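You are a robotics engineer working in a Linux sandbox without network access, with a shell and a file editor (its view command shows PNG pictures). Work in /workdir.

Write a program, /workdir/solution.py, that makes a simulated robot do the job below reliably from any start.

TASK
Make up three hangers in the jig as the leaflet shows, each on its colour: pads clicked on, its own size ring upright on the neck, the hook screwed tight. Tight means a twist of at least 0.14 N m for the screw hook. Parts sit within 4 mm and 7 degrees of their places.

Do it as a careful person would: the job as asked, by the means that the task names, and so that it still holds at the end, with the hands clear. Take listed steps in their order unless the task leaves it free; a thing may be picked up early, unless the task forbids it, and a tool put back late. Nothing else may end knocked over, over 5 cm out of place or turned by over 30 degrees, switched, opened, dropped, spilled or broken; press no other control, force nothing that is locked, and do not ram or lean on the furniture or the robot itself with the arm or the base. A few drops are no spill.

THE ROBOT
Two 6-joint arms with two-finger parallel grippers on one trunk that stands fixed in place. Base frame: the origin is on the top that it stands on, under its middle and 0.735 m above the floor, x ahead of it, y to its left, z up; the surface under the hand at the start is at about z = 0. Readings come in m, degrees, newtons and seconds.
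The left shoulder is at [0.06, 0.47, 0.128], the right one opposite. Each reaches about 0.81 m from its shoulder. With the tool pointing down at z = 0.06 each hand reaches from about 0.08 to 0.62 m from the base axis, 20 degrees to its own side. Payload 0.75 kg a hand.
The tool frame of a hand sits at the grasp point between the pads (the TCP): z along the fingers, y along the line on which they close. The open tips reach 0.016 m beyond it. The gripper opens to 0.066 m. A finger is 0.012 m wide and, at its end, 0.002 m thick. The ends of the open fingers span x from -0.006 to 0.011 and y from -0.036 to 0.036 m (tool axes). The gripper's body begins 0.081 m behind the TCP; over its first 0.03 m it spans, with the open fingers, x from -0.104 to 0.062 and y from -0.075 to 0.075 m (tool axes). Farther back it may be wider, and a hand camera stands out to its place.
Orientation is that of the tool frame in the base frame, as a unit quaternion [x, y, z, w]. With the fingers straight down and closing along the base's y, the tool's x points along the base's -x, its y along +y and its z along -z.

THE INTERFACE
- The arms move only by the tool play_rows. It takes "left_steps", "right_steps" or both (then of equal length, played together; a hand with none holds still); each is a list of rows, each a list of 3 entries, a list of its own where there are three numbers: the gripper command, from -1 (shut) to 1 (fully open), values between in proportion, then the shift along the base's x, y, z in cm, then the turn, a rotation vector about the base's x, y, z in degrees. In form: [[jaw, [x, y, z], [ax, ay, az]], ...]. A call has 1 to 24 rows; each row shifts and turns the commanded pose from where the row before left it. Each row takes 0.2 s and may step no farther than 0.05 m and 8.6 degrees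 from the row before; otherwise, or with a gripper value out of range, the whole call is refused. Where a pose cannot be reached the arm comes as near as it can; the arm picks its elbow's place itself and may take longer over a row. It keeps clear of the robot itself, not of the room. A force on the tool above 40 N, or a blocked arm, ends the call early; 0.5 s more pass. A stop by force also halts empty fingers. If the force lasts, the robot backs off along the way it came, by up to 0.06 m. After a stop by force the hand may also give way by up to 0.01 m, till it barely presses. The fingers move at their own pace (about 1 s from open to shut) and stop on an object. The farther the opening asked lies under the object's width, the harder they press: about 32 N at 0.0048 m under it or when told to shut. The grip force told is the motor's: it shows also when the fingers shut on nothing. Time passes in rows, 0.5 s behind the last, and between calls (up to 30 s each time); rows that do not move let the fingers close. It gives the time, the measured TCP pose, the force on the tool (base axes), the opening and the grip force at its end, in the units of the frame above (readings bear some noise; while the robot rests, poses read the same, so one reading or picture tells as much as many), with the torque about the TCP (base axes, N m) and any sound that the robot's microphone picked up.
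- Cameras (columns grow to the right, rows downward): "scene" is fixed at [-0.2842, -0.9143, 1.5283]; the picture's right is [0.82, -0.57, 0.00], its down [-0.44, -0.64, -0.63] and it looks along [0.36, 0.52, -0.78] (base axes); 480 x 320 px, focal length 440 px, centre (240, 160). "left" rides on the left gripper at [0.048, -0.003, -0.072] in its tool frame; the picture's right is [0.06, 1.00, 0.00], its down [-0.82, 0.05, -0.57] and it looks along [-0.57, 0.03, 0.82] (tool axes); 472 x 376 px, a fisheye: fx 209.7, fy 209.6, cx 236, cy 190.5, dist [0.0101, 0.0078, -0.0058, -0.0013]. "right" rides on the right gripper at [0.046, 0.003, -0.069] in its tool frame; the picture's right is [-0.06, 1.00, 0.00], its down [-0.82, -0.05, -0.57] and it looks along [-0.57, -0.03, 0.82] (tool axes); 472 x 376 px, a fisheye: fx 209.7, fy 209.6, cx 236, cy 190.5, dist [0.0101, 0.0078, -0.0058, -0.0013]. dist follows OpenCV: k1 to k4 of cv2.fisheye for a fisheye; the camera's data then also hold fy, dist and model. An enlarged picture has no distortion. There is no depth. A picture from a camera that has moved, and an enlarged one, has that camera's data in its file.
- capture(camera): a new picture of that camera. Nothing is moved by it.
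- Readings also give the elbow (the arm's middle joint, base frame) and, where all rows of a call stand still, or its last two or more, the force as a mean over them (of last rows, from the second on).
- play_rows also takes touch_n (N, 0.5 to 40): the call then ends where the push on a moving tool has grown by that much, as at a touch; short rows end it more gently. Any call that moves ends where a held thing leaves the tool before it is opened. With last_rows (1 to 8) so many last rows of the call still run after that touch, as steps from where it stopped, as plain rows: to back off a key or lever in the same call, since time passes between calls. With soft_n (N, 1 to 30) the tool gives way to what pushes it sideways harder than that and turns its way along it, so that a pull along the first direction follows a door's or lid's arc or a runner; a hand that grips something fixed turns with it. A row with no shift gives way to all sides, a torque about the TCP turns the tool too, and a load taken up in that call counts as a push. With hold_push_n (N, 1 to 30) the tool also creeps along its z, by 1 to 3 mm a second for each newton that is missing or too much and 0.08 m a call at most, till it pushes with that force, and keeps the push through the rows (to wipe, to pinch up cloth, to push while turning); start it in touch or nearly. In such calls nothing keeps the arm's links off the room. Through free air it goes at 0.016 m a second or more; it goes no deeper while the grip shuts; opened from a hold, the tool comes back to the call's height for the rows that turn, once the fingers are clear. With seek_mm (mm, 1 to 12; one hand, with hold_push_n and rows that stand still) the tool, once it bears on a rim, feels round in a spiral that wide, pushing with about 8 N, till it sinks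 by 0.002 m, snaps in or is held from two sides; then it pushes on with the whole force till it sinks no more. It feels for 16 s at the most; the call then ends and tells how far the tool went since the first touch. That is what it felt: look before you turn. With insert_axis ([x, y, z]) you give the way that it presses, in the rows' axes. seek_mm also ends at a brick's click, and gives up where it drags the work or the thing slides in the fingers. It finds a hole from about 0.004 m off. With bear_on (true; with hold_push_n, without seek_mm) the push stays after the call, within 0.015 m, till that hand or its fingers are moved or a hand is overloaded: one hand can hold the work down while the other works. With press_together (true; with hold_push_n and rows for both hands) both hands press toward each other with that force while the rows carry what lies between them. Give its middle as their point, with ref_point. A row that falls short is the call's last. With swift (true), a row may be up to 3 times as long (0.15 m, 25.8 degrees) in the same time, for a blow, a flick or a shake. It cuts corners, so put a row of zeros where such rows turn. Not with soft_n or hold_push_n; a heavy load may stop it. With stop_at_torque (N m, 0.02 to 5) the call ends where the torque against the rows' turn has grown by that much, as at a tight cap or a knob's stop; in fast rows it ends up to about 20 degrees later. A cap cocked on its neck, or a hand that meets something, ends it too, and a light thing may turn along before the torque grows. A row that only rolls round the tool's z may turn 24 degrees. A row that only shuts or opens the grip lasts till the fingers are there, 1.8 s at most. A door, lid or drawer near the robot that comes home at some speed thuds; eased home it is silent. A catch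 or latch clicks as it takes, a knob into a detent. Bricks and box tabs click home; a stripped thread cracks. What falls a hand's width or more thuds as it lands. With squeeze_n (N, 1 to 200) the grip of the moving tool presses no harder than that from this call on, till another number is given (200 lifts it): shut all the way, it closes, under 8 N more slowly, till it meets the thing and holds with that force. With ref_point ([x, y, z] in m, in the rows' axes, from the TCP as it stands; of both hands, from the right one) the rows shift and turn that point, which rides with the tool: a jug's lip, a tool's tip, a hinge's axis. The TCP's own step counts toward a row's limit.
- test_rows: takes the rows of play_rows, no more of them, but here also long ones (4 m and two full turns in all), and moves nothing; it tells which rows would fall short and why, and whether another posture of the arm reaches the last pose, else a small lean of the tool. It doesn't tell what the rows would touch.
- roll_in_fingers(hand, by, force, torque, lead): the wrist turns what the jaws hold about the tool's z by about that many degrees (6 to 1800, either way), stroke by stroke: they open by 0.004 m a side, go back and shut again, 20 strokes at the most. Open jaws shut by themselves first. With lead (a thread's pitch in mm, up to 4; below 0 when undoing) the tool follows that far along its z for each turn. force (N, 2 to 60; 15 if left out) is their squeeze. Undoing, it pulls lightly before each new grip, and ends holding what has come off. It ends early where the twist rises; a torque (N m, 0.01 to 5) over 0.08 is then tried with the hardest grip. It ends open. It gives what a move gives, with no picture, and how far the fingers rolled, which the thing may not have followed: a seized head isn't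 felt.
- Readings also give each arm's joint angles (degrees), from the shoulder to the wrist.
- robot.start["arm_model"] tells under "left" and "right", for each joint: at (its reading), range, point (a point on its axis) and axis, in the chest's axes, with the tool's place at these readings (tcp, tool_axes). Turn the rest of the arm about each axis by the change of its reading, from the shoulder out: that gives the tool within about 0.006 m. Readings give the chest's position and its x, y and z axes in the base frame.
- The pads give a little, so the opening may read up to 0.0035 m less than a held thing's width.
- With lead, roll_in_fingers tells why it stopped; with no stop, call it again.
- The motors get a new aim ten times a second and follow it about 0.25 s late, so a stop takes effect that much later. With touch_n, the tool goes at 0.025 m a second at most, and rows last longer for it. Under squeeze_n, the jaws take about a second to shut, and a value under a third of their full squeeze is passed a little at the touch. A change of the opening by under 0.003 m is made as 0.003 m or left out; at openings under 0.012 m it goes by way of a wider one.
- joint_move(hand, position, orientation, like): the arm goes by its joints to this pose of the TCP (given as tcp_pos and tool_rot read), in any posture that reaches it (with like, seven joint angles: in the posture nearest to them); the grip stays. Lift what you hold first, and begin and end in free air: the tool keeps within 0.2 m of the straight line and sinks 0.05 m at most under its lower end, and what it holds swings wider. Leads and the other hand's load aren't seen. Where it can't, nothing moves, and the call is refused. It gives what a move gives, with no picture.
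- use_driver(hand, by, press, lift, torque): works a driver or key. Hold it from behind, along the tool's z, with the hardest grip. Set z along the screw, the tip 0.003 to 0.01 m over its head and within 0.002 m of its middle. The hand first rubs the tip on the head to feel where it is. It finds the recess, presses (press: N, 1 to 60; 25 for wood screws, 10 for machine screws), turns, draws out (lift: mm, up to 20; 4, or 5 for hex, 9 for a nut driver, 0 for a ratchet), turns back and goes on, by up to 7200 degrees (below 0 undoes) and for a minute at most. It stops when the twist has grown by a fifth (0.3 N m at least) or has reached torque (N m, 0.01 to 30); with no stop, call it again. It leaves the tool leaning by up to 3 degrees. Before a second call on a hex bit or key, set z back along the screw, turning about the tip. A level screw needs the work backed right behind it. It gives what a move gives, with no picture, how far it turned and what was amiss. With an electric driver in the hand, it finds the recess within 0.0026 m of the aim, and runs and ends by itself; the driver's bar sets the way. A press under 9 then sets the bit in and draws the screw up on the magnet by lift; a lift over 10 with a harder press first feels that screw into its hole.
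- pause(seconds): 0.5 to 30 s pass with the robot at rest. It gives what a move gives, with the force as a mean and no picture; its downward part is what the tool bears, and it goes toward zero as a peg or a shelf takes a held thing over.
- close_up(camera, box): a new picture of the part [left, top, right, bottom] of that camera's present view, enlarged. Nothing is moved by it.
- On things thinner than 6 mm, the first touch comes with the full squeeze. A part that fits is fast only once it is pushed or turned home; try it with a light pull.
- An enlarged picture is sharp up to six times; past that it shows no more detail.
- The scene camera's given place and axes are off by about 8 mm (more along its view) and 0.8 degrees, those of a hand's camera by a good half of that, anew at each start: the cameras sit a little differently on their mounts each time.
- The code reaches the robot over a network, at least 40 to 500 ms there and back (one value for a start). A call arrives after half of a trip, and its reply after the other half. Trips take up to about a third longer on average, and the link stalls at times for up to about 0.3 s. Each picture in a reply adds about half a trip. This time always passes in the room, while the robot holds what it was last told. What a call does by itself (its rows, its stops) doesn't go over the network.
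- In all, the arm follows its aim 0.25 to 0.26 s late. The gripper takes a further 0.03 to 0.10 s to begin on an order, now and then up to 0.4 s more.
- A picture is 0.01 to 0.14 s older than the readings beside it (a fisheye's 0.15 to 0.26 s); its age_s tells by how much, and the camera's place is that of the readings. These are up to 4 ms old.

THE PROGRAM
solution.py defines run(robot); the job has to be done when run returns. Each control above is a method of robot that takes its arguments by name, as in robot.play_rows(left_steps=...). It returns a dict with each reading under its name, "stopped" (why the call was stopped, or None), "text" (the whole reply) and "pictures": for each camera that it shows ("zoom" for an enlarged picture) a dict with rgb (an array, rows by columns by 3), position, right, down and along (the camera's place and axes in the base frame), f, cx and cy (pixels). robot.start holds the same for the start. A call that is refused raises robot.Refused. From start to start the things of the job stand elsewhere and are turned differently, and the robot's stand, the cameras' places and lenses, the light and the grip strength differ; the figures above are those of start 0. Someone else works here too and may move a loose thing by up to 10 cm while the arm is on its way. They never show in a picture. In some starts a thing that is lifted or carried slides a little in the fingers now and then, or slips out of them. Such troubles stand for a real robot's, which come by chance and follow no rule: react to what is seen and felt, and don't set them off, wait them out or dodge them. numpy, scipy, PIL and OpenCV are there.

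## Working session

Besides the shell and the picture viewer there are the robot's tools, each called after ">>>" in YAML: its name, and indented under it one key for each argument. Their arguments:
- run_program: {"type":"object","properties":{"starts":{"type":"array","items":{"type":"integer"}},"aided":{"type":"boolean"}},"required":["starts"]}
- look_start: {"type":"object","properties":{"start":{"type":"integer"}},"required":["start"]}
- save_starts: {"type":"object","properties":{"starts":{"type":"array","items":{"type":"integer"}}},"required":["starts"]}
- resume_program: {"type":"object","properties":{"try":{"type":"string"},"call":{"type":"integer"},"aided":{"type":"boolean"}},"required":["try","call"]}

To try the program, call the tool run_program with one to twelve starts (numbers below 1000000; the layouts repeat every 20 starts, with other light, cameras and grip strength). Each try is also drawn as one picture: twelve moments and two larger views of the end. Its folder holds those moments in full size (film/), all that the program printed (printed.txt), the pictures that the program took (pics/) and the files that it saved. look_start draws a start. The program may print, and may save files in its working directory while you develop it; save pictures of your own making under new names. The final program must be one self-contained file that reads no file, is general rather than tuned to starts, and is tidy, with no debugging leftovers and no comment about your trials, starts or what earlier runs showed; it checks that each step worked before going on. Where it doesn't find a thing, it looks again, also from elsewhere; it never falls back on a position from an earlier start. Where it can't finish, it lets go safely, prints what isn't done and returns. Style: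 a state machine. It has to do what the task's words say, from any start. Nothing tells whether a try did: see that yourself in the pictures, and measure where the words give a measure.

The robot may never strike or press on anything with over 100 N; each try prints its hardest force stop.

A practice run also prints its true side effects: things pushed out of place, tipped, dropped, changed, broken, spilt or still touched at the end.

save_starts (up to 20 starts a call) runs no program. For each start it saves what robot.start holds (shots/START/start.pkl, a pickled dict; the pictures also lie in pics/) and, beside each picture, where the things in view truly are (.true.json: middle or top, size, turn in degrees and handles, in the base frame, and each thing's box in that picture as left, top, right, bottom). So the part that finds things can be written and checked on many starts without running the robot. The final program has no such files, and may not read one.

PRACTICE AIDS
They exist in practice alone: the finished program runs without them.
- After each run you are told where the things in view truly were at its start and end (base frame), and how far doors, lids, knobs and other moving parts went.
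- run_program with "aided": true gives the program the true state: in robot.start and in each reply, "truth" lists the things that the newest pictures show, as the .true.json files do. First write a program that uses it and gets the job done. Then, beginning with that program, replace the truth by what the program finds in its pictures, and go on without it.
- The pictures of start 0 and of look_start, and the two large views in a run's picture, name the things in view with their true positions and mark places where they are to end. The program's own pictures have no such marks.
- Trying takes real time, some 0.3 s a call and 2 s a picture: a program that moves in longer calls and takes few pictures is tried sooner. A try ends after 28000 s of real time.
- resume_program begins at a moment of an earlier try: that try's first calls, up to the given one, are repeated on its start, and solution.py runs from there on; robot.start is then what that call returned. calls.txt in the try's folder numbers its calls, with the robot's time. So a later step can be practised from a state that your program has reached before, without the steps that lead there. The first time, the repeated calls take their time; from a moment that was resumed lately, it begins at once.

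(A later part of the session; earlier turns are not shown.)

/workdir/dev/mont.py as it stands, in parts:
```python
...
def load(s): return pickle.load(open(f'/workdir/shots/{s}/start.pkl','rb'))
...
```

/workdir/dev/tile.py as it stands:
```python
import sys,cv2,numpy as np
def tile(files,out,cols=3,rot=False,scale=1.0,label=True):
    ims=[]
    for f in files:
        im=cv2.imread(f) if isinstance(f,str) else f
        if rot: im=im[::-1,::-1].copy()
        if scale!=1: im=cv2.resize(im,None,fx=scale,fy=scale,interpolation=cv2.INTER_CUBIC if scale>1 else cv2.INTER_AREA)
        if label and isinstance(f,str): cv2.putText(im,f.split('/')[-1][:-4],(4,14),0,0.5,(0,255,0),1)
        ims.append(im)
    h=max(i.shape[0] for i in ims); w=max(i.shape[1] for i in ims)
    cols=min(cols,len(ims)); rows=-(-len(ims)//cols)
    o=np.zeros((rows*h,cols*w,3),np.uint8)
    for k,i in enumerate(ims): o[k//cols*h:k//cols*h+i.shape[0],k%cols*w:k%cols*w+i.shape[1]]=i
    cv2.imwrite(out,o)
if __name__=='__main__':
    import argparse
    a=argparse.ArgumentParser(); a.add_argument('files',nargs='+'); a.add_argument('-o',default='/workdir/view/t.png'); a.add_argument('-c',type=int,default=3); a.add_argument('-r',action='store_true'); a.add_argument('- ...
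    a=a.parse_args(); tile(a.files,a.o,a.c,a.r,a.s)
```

View /workdir/view/t.png

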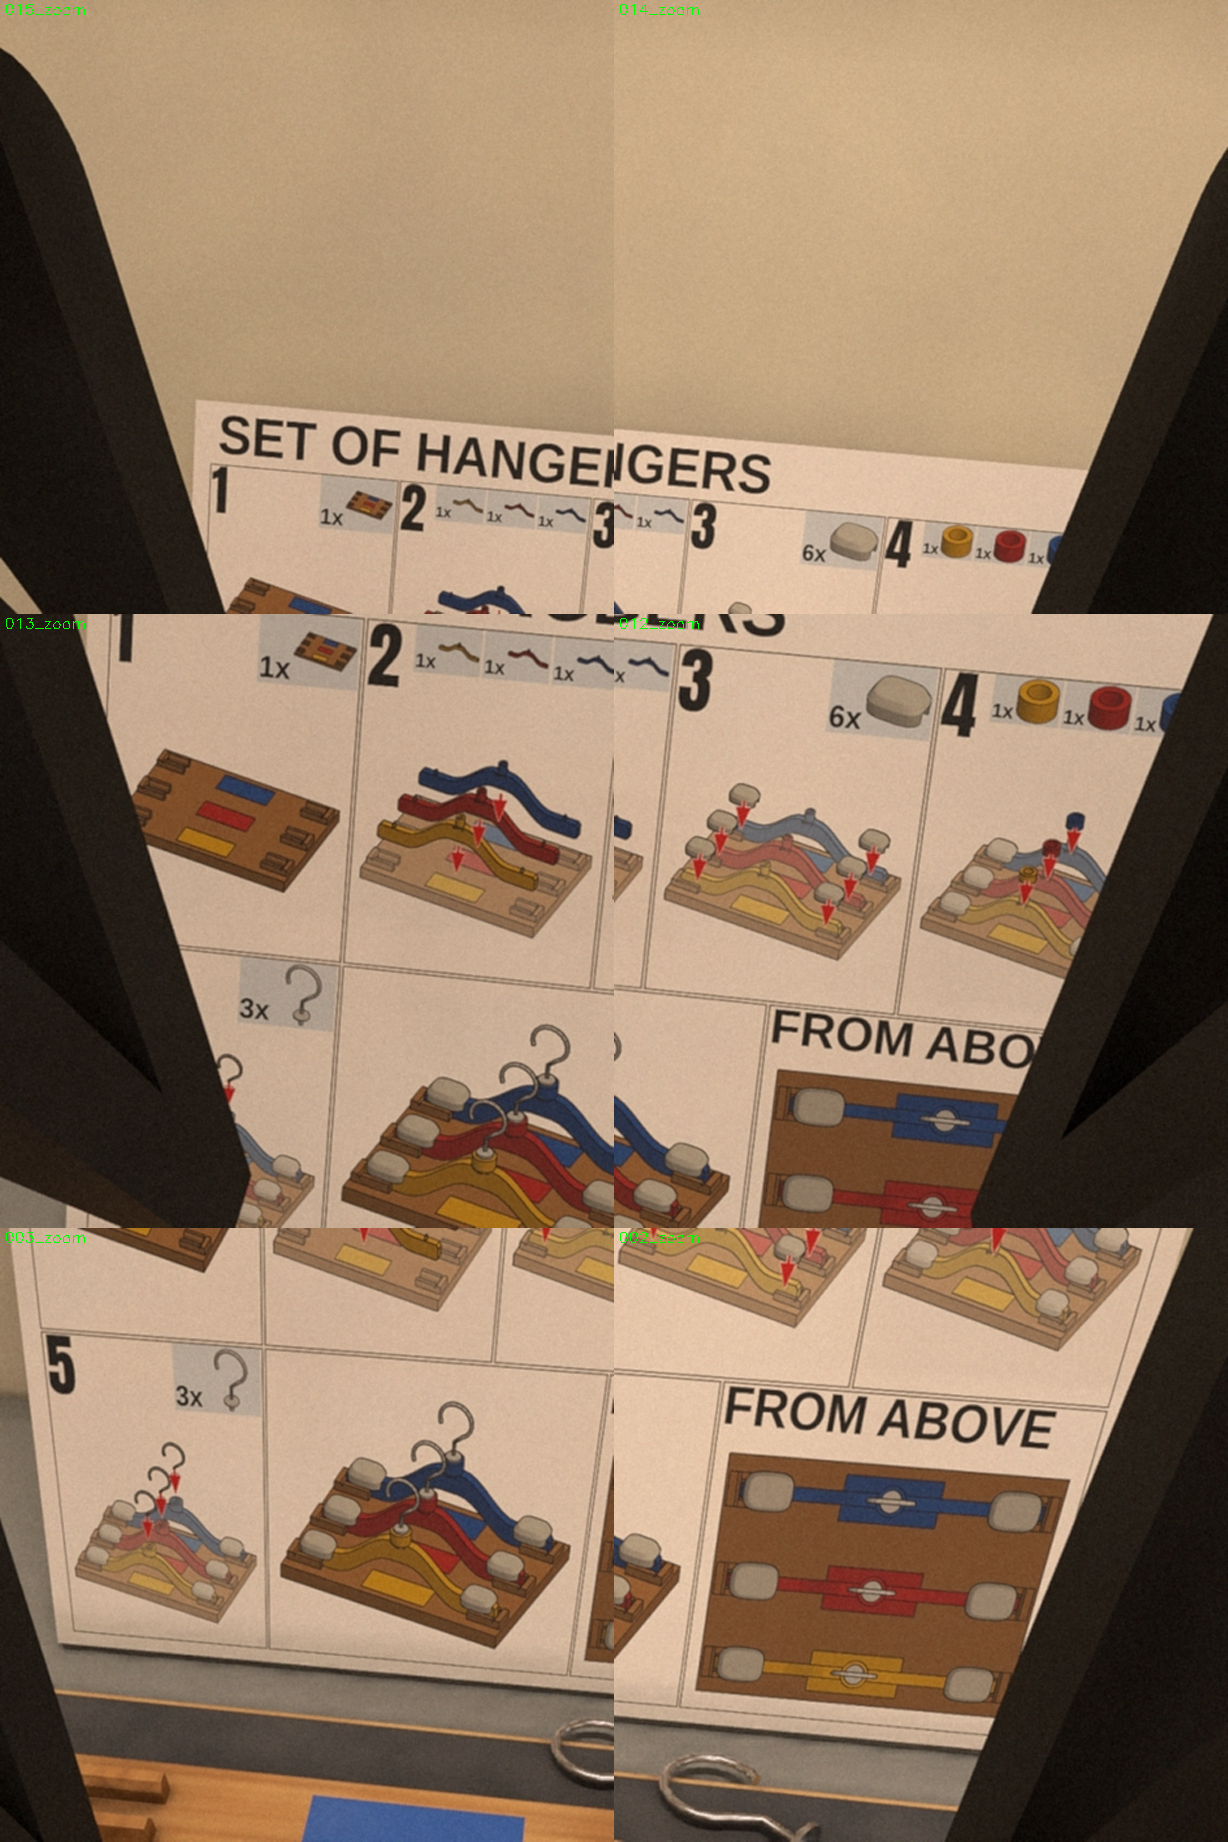

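```bash
cd /workdir && cat > dev/lib.py <<'E'
"""Development helpers: logging robot wrapper and simple motion."""
import pickle, os, math, time
import numpy as np
from scipy.spatial.transform import Rotation as Rot
DOWN=np.array([[-1.,0,0],[0,1,0],[0,0,-1]])
def Rz(d): return Rot.from_euler('z',d,degrees=True).as_matrix()
def Ry(d): return Rot.from_euler('y',d,degrees=True).as_matrix()
def Rx(d): return Rot.from_euler('x',d,degrees=True).as_matrix()
def rv(R): return Rot.from_matrix(R).as_rotvec(degrees=True)
def ex(v): return Rot.from_rotvec(v,degrees=True).as_matrix()
def tool(yaw=0,pitch=0,roll=0):
    """pitch>0 leans the fingers away from the camera side (forward at yaw 0)."""
    return Rz(yaw)@Ry(-pitch)@Rx(roll)@DOWN
class Log:
    def __init__(s,robot):
        s.robot=robot; s.start=robot.start; s.Refused=robot.Refused; s.n=0; s.last=dict(robot.start)
        s.f=open('log.pkl','wb'); s.tag=''
        pickle.dump(('start',{},robot.start,'',time.time()),s.f)
    def __getattr__(s,name):
        def call(**kw):
            r=getattr(s.robot,name)(**kw); s.n+=1
            if 'time' in r: s.last=r
            pickle.dump((name,kw,r,s.tag,time.time()),s.f); s.f.flush()
            return r
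        return call
def readlog(run):
    import glob
    p=glob.glob(f'/workdir/runs/{run:03d}_*/log.pkl')[0] if isinstance(run,int) else run
    out=[]
    with open(p,'rb') as f:
        while True:
            try: out.append(pickle.load(f))
            except (EOFError,pickle.UnpicklingError): break
    return out
class Arm:
    def __init__(s,rb,side):
        s.rb=rb; s.side=side; s.p,s.R=s.meas(); s.jaw=1.0
    def meas(s):
        r=s.rb.last
        return np.array(r[s.side+'_tcp_pos']),Rot.from_quat(r[s.side+'_tool_rot']).as_matrix()
    def get(s,k): return s.rb.last[s.side+'_'+k]
    def go(s,p=None,R=None,jaw=None,step=0.035,astep=7.,still=0,**kw):
        p=s.p if p is None else np.array(p,float); R=s.R if R is None else R
        if jaw is not None: s.jaw=jaw
        d=p-s.p; a=rv(R@s.R.T)
        n=max(1,int(math.ceil(max(np.linalg.norm(d)/step,np.linalg.norm(a)/astep))))
        rows=[[s.jaw,list(map(float,d*100/n)),list(map(float,a/n))]]*n+[[s.jaw,[0,0,0],[0,0,0]]]*still
        for i in range(0,len(rows),24):
            r=s.rb.play_rows(**{s.side+'_steps':rows[i:i+24]},**kw)
            if r['stopped']: break
        s.p,s.R=p,R
        if r['stopped']:
            print('stopped',s.rb.n,r['stopped']); s.p,s.R=s.meas()
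        return r
    def err(s):
        p,R=s.meas(); return np.round((p-s.p)*1000,1),np.round(rv(R@s.R.T),1)
    def cap(s): return s.rb.capture(camera=s.side)['pictures'][s.side]
    def zoom(s,box): return s.rb.close_up(camera=s.side,box=[int(b) for b in box])['pictures']['zoom']
def project(pic,P):
    P=np.atleast_2d(P)-pic['position']
    c=np.stack([P@pic['right'],P@pic['down'],P@pic['along']],1)
    if pic.get('model')=='fisheye':
        r=np.hypot(c[:,0],c[:,1]); t=np.arctan2(r,c[:,2]); k=pic['dist']
        td=t*(1+k[0]*t**2+k[1]*t**4+k[2]*t**6+k[3]*t**8)
        return np.stack([pic['cx']+pic['f']*td*c[:,0]/r,pic['cy']+pic['fy']*td*c[:,1]/r],1)
    return np.stack([pic['cx']+pic['f']*c[:,0]/c[:,2],pic['cy']+pic['f']*c[:,1]/c[:,2]],1)
E
cat > solution.py <<'E'
import sys; sys.path.insert(0,'/workdir/dev')
from lib import *
def run(robot):
    rb=Log(robot); L=Arm(rb,'left'); R=Arm(rb,'right')
    def shot(A,p,Rm,zs=()):
        A.go(p,Rm,still=3); print(rb.n,A.side,np.round(p,3),*A.err(),A.get('joint angles'),A.get('ft_force'))
        pic=A.cap()
        for P,h in zs:
            u,v=project(pic,P)[0]
            b=[max(0,u-h),max(0,v-h),min(472,u+h),min(376,v+h)]
            try: A.zoom(b)
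            except rb.Refused as e: print(e)
    R.go([0.30,-0.25,0.25],tool())
    # jig at y=0.09
    shot(L,[0.33,0.09,0.22],tool(0,-20),[([0.37,0.09,0.03],110)])
    shot(L,[0.33,0.21,0.12],tool(0,-20),[([0.37,0.215,0.03],50),([0.30,0.215,0.03],50)])
    shot(L,[0.37,0.19,0.10],tool(90,0),[([0.37,0.215,0.03],50)])
    shot(L,[0.37,0.19,0.17],tool(90,0))
    shot(L,[0.37,0.26,0.14],tool(90,10),[([0.37,0.305,0.07],120),([0.37,0.305,0.09],40),([0.25,0.305,0.03],40)])
    shot(L,[0.33,0.305,0.16],tool(0,-20),[([0.37,0.305,0.09],40),([0.25,0.305,0.03],40)])
    shot(R,[0.40,-0.18,0.10],tool(0,-10),[([0.404,-0.148,0.019],40),([0.429,-0.205,0.022],50),([0.485,-0.193,0.02],40)])
    shot(R,[0.46,-0.29,0.08],tool(0,-10),[([0.469,-0.295,0.018],80)])
    shot(R,[0.46,-0.29,0.12],tool(0,-10))
    shot(R,[0.21,-0.05,0.12],tool(0,-10),[([0.187,-0.049,0.013],40),([0.196,0.014,0.019],50)])
E
```

```text
(no output)
```

>>> run_program:
  starts: [0]

```text
start 0: the program ran to its end; ended at 34 s after 36 calls; force stops 0; side effects: none; picture: runs/004_start0/film.png
truly, at the start (base frame, m): yellow hanger middle [0.37, 0.367, 0.055], turned 0.0 degrees; yellow size ring middle [0.404, -0.148, 0.019], turned -45.0 degrees; red hanger middle [0.417, 0.445, 0.055], turned 3.0 degrees; red size ring middle [0.187, -0.049, 0.013], turned -85.0 degrees; blue hanger middle [0.37, 0.305, 0.055], turned 0.0 degrees; blue size ring middle [0.363, -0.339, 0.014], turned -43.0 degrees; screw hook middle [0.514, -0.002, 0.017], turned 138.0 degrees; shoulder pad middle [0.429, -0.205, 0.022], turned 100.0 degrees; shoulder pad middle [0.547, -0.182, 0.017], turned 72.0 degrees; screw hook middle [0.54, -0.325, 0.007], turned -13.0 degrees; shoulder pad middle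 [0.308, -0.177, 0.022], turned -169.0 degrees; shoulder pad middle [0.224, -0.117, 0.022], turned -175.0 degrees; screw hook middle [0.469, -0.295, 0.018], turned -110.0 degrees; shoulder pad middle [0.245, -0.299, 0.022], turned 39.0 degrees; shoulder pad middle [0.196, 0.014, 0.019], turned 172.0 degrees; hanger jig middle [0.37, 0.09, 0.027], turned -90.0 degrees
truly, at the end (base frame, m): yellow hanger middle [0.37, 0.367, 0.055], turned 0.0 degrees; yellow size ring middle [0.404, -0.148, 0.019], turned -45.0 degrees; red hanger middle [0.417, 0.445, 0.055], turned 3.0 degrees; red size ring middle [0.187, -0.049, 0.013], turned -85.0 degrees; blue hanger middle [0.37, 0.305, 0.055], turned 0.0 degrees; blue size ring middle [0.363, -0.339, 0.014], turned -43.0 degrees; screw hook middle [0.514, -0.002, 0.017], turned 138.0 degrees; shoulder pad middle [0.429, -0.205, 0.022], turned 100.0 degrees; shoulder pad middle [0.547, -0.182, 0.017], turned 72.0 degrees; screw hook middle [0.54, -0.325, 0.007], turned -13.0 degrees; shoulder pad middle [0.308, -0.177, 0.022], turned -169.0 degrees; shoulder pad middle [0.224, -0.117, 0.022], turned -175.0 degrees; screw hook middle [0.469, -0.295, 0.018], turned -110.0 degrees; shoulder pad middle [0.245, -0.299, 0.022], turned 39.0 degrees; shoulder pad middle [0.196, 0.014, 0.019], turned 172.0 degrees; hanger jig middle [0.37, 0.09, 0.027], turned -90.0 degrees
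2 left [0.33 0.09 0.22] [-1.2  0.6  3.8] [-0.2 -0.2  0.6] [48.3, 32.8, 0.0, 44.9, 16.5, 114.5, 54.1] [-6.1, 7.3, -2.6]
5 left [0.33 0.21 0.12] [-3.5  2.6 -1.5] [0.2 1.  0.5] [37.3, 16.1, 0.0, 92.4, 12.6, 88.6, 35.6] [5.9, -4.3, -0.6]
9 left [0.37 0.19 0.1 ] [-2.8  4.8  3.2] [ 1.1 -0.4  0. ] [42.3, 14.2, 0.0, 95.5, -1.0, 70.6, 132.6] [-3.2, 4.0, -1.6]
12 left [0.37 0.19 0.17] [-1.5  3.4 -4.6] [1.9 0.4 0.2] [42.4, 12.5, 0.0, 85.8, -1.0, 83.3, 132.7] [0.9, -0.9, -3.3]
14 left [0.37 0.26 0.14] [-1.8  1.1 -0.4] [1.2 0.3 0.2] [38.7, 9.2, 0.0, 96.0, -8.6, 82.1, 130.5] [4.3, -4.1, 1.4]
19 left [0.33  0.305 0.16 ] [-2.7  2.1  3.8] [-0.3 -0.1  0.8] [25.7, 4.0, 0.0, 99.7, 9.0, 94.1, 25.6] [-4.5, 1.8, -1.6]
23 right [ 0.4  -0.18  0.1 ] [-6.  -2.8  1.9] [-0.2  0.4 -0.1] [37.9, 24.6, 0.0, 80.4, 6.3, 83.5, 36.7] [-5.4, -4.1, -0.9]
28 right [ 0.46 -0.29  0.08] [-1.7 -0.6  4.1] [ 0.4  0.1 -0.5] [22.2, 25.5, 0.0, 82.5, 4.4, 81.3, 21.6] [-1.5, -0.5, 0.7]
31 right [ 0.46 -0.29  0.12] [ -4.   -1.5 -10.7] [-0.1  1.7 -0.2] [22.3, 24.8, 0.0, 78.7, 4.4, 87.3, 21.8] [0.8, -0.5, -3.3]
33 right [ 0.21 -0.05  0.12] [-2.4 -3.8  1.1] [-0.1 -0.4  0.2] [66.5, 20.9, 0.0, 82.5, 8.9, 80.8, 64.5] [-2.8, -6.8, -1.2]
```

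```bash
cd /workdir/runs/004_start0/pics; python3 /workdir/dev/tile.py $(ls 0{03,04,06,07,08,10,11,13,15,16,17,18}_*.png) -c 4 -o /workdir/view/a.png;  python3 /workdir/dev/tile.py $(ls 0{20,21,22,24,25,26,27,29,30,34,35,36}_*.png) -c 4 -o /workdir/view/b.png; cd /workdir/dev; python3 -c "
from lib import *
l=readlog(4); print(l[-1][4]-l[0][4])"
```

```text
27.932307958602905ls: cannot access '006_*.png': No such file or directory
ls: cannot access '010_*.png': No such file or directory
ls: cannot access '011_*.png': No such file or directory
ls: cannot access '016_*.png': No such file or directory
ls: cannot access '020_*.png': No such file or directory
ls: cannot access '022_*.png': No such file or directory
ls: cannot access '026_*.png': No such file or directory
ls: cannot access '027_*.png': No such file or directory
ls: cannot access '036_*.png': No such file or directory
```

View /workdir/view/a.png

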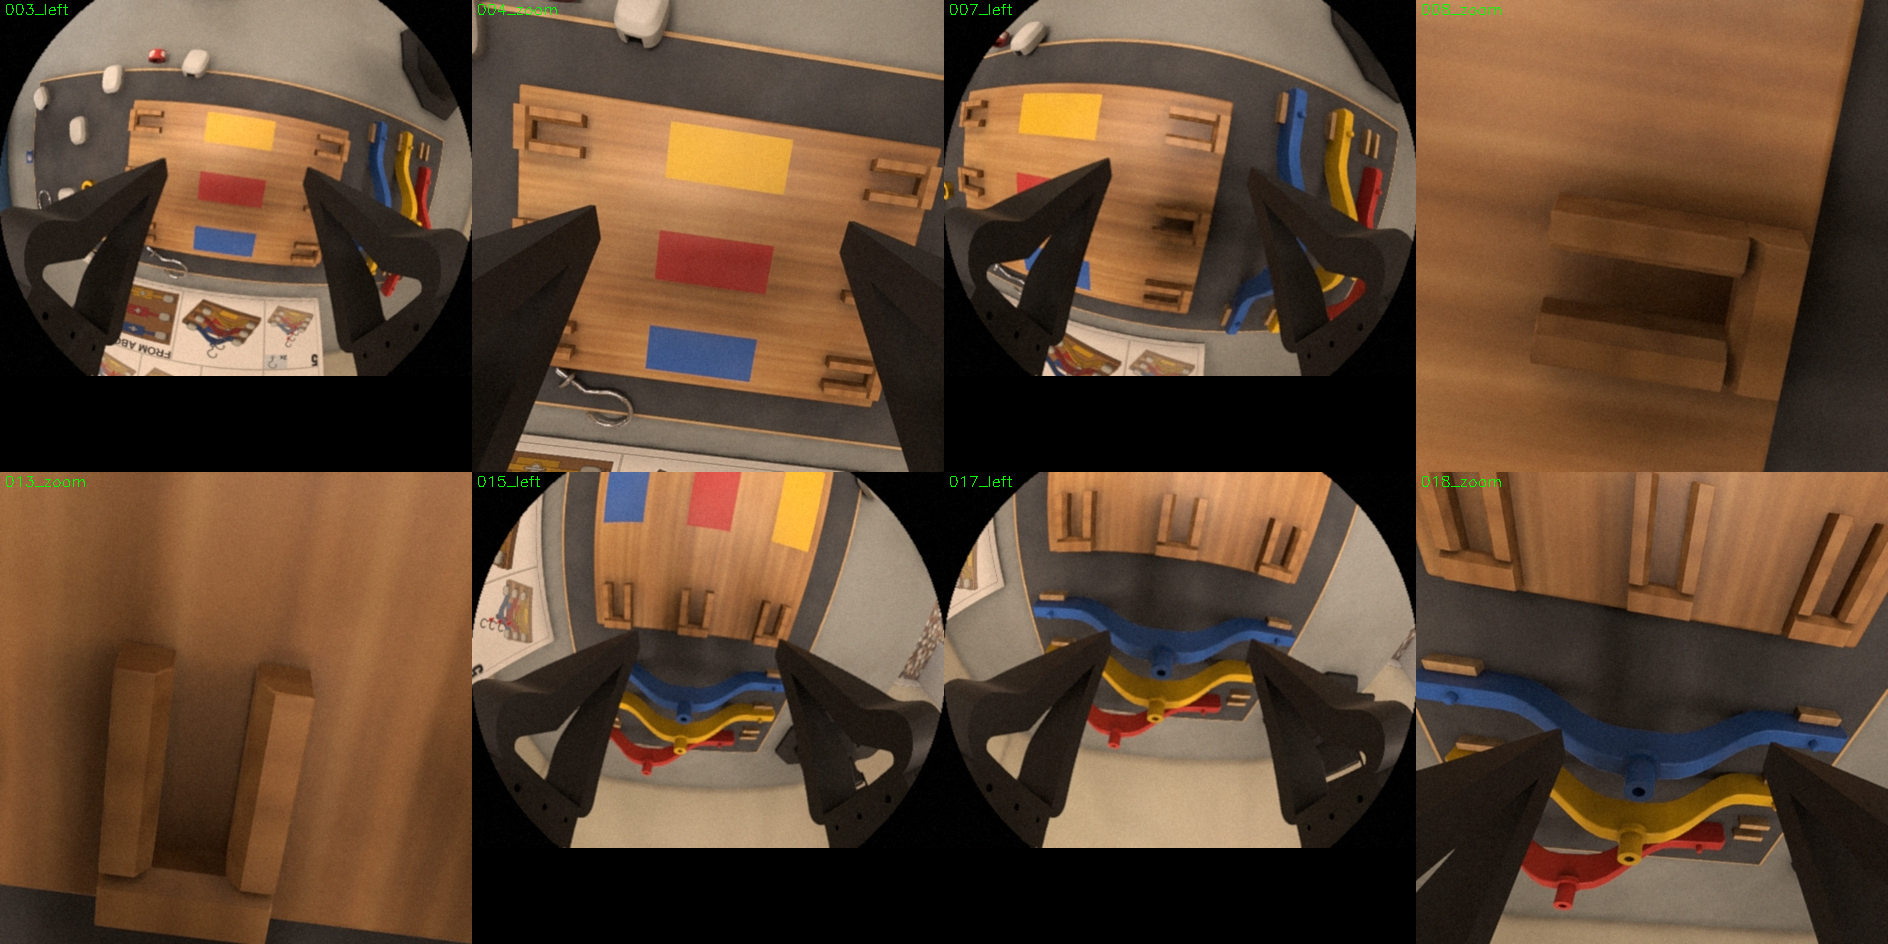

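View /workdir/view/b.png

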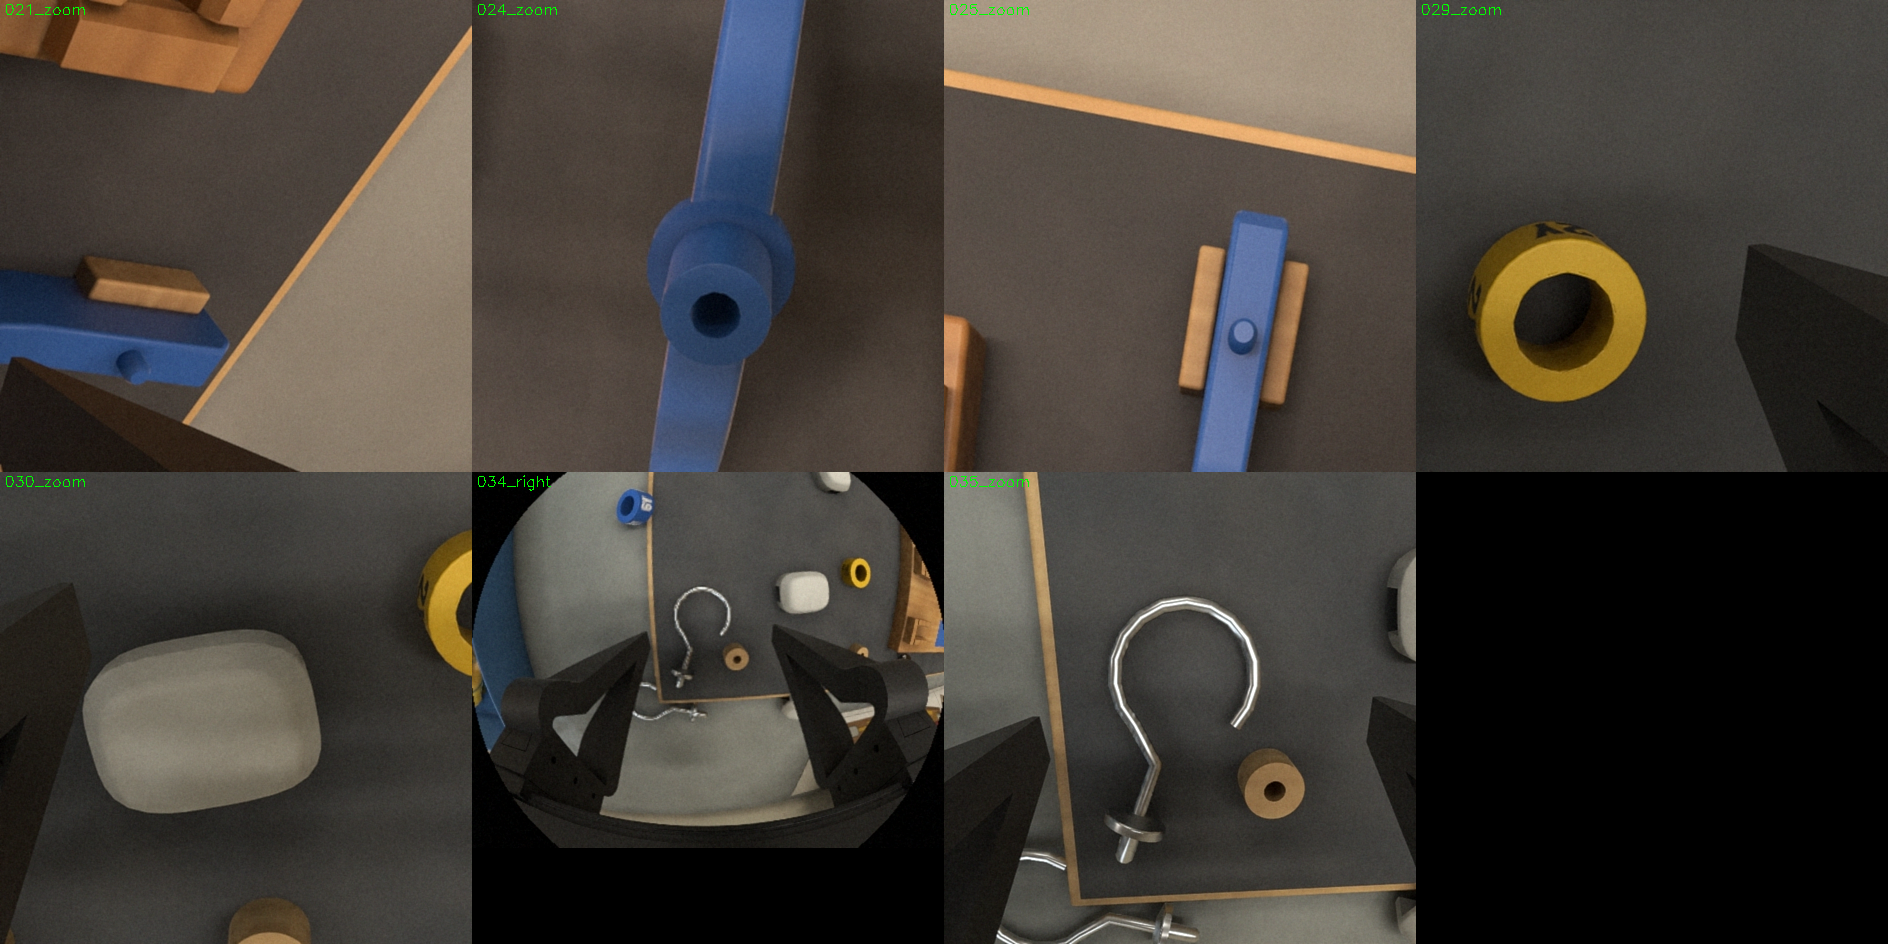

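```bash
cd /workdir && cat > solution.py <<'E'
import sys; sys.path.insert(0,'/workdir/dev')
from lib import *
def run(robot):
    rb=Log(robot); L=Arm(rb,'left'); R=Arm(rb,'right')
    def shot(A,p,Rm,zs=(),full=True):
        A.go(p,Rm,still=3)
        pic=A.cap()
        for P,h in zs:
            u,v=project(pic,P)[0]
            b=[max(0,u-h),max(0,v-h),min(472,u+h),min(376,v+h)]
            try: A.zoom(b)
            except rb.Refused as e: print(e)
    R.go([0.30,-0.30,0.25],tool())
    rng=np.random.default_rng(0)
    # kinematic error survey
    for A,c,ys in ((L,0.09,(0.0,0.3)),(R,0.09,(-0.3,-0.02))):
        for k in range(22):
            yaw=rng.uniform(-120,120) if k>3 else 0
            p=[rng.uniform(0.25,0.40),rng.uniform(*ys),rng.uniform(0.15,0.24)]
            if A is L: p[1]=max(p[1],0.47-np.sqrt(0.5**2-(p[0]-0.06)**2))
            else: p[1]=min(p[1],-0.47+np.sqrt(0.5**2-(p[0]-0.06)**2))
            Rm=tool(yaw,rng.uniform(-25,5),rng.uniform(-10,10))
            A.go(p,Rm,still=3); A.cap()
        A.go([0.30,0.30 if A is L else -0.3,0.25],tool())
    # fingers
    for A in (L,R):
        A.go([0.34,0.13 if A is L else -0.2,0.15],tool(0,-15),still=2)
        for j in (1,0.5,0,-0.5,-1):
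            A.go(jaw=j,still=6); A.cap(); A.zoom([146,100,326,280])
            print(j,A.get('grip_width'),A.get('finger_force'))
        A.zoom([196,120,276,200])
        A.go([0.30,0.30 if A is L else -0.3,0.25],tool(),jaw=1)
    # each hand seen by the other
    L.go([0.33,0.10,0.25],tool(0,0),still=2)
    for yaw in (0,45,90):
        L.go([0.33,0.10,0.22],tool(yaw,0),still=2)
        R.go([0.33,-0.10,0.25],tool(90,55),still=3); R.cap(); R.zoom([136,90,336,290])
E
```

```text
(no output)
```

>>> run_program:
  starts: [8]

```text
start 8: the program ran to its end; ended at 180 s after 148 calls; force stops 0; side effects: none; picture: runs/005_start8/film.png
truly, at the start (base frame, m): yellow hanger middle [0.37, 0.367, 0.055], turned 0.0 degrees; yellow size ring middle [0.296, -0.327, 0.019], turned -29.0 degrees; red hanger middle [0.37, 0.429, 0.055], turned 0.0 degrees; red size ring middle [0.201, -0.331, 0.014], turned -39.0 degrees; blue hanger middle [0.37, 0.305, 0.055], turned 0.0 degrees; blue size ring middle [0.543, -0.205, 0.014], turned -63.0 degrees; screw hook middle [0.521, 0.055, 0.013], turned -115.0 degrees; shoulder pad middle [0.215, 0.153, 0.022], turned 79.0 degrees; shoulder pad middle [0.358, -0.345, 0.017], turned -146.0 degrees; screw hook middle [0.373, -0.255, 0.018], turned -117.0 degrees; shoulder pad middle [0.434, -0.344, 0.017], turned 168.0 degrees; shoulder pad middle [0.188, -0.015, 0.017], turned 63.0 degrees; screw hook middle [0.506, -0.288, 0.018], turned -45.0 degrees; shoulder pad middle [0.314, -0.262, 0.022], turned -37.0 degrees; shoulder pad middle [0.196, -0.245, 0.018], turned 171.0 degrees; hanger jig middle [0.37, 0.09, 0.027], turned -90.0 degrees
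truly, at the end (base frame, m): yellow hanger middle [0.37, 0.367, 0.055], turned 0.0 degrees; yellow size ring middle [0.296, -0.327, 0.019], turned -29.0 degrees; red hanger middle [0.37, 0.429, 0.055], turned 0.0 degrees; red size ring middle [0.201, -0.331, 0.014], turned -39.0 degrees; blue hanger middle [0.37, 0.305, 0.055], turned 0.0 degrees; blue size ring middle [0.543, -0.205, 0.014], turned -63.0 degrees; screw hook middle [0.521, 0.055, 0.013], turned -115.0 degrees; shoulder pad middle [0.215, 0.153, 0.022], turned 79.0 degrees; shoulder pad middle [0.358, -0.345, 0.017], turned -146.0 degrees; screw hook middle [0.373, -0.255, 0.018], turned -117.0 degrees; shoulder pad middle [0.434, -0.344, 0.017], turned 168.0 degrees; shoulder pad middle [0.188, -0.015, 0.017], turned 63.0 degrees; screw hook middle [0.506, -0.288, 0.018], turned -45.0 degrees; shoulder pad middle [0.314, -0.262, 0.022], turned -37.0 degrees; shoulder pad middle [0.196, -0.245, 0.018], turned 171.0 degrees; hanger jig middle [0.37, 0.09, 0.027], turned -90.0 degrees
1 0.0661 0.0
0.5 0.05 0.0
0 0.0329 0.0
-0.5 0.0161 0.0
-1 0.0 25.8
1 0.0661 0.1
0.5 0.05 0.0
0 0.0329 0.2
-0.5 0.0171 0.1
-1 0.0 25.7
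```

```bash
cd /workdir/runs/005_start8/pics; ls *.png | tail -52 | tr '\n' ' '; python3 /workdir/dev/tile.py $(ls *zoom.png | sed -n '1p;3p;4p;5p;6p;13,15p') -c 4 -o /workdir/view/a.png
```

```text
058_left.png 061_left.png 065_right.png 067_right.png 069_right.png 072_right.png 074_right.png 076_right.png 079_right.png 081_right.png 083_right.png 087_right.png 089_right.png 092_right.png 094_right.png 098_right.png 100_right.png 103_right.png 106_right.png 108_right.png 110_right.png 113_right.png 115_right.png 117_right.png 122_left.png 123_zoom.png 125_left.png 126_zoom.png 129_left.png 130_zoom.png 132_left.png 133_zoom.png 135_left.png 136_zoom.png 137_zoom.png 142_right.png 143_zoom.png 145_right.png 146_zoom.png 148_right.png 149_zoom.png 152_right.png 153_zoom.png 155_right.png 156_zoom.png 157_zoom.png 163_right.png 164_zoom.png 167_right.png 168_zoom.png 171_right.png 172_zoom.png 
```

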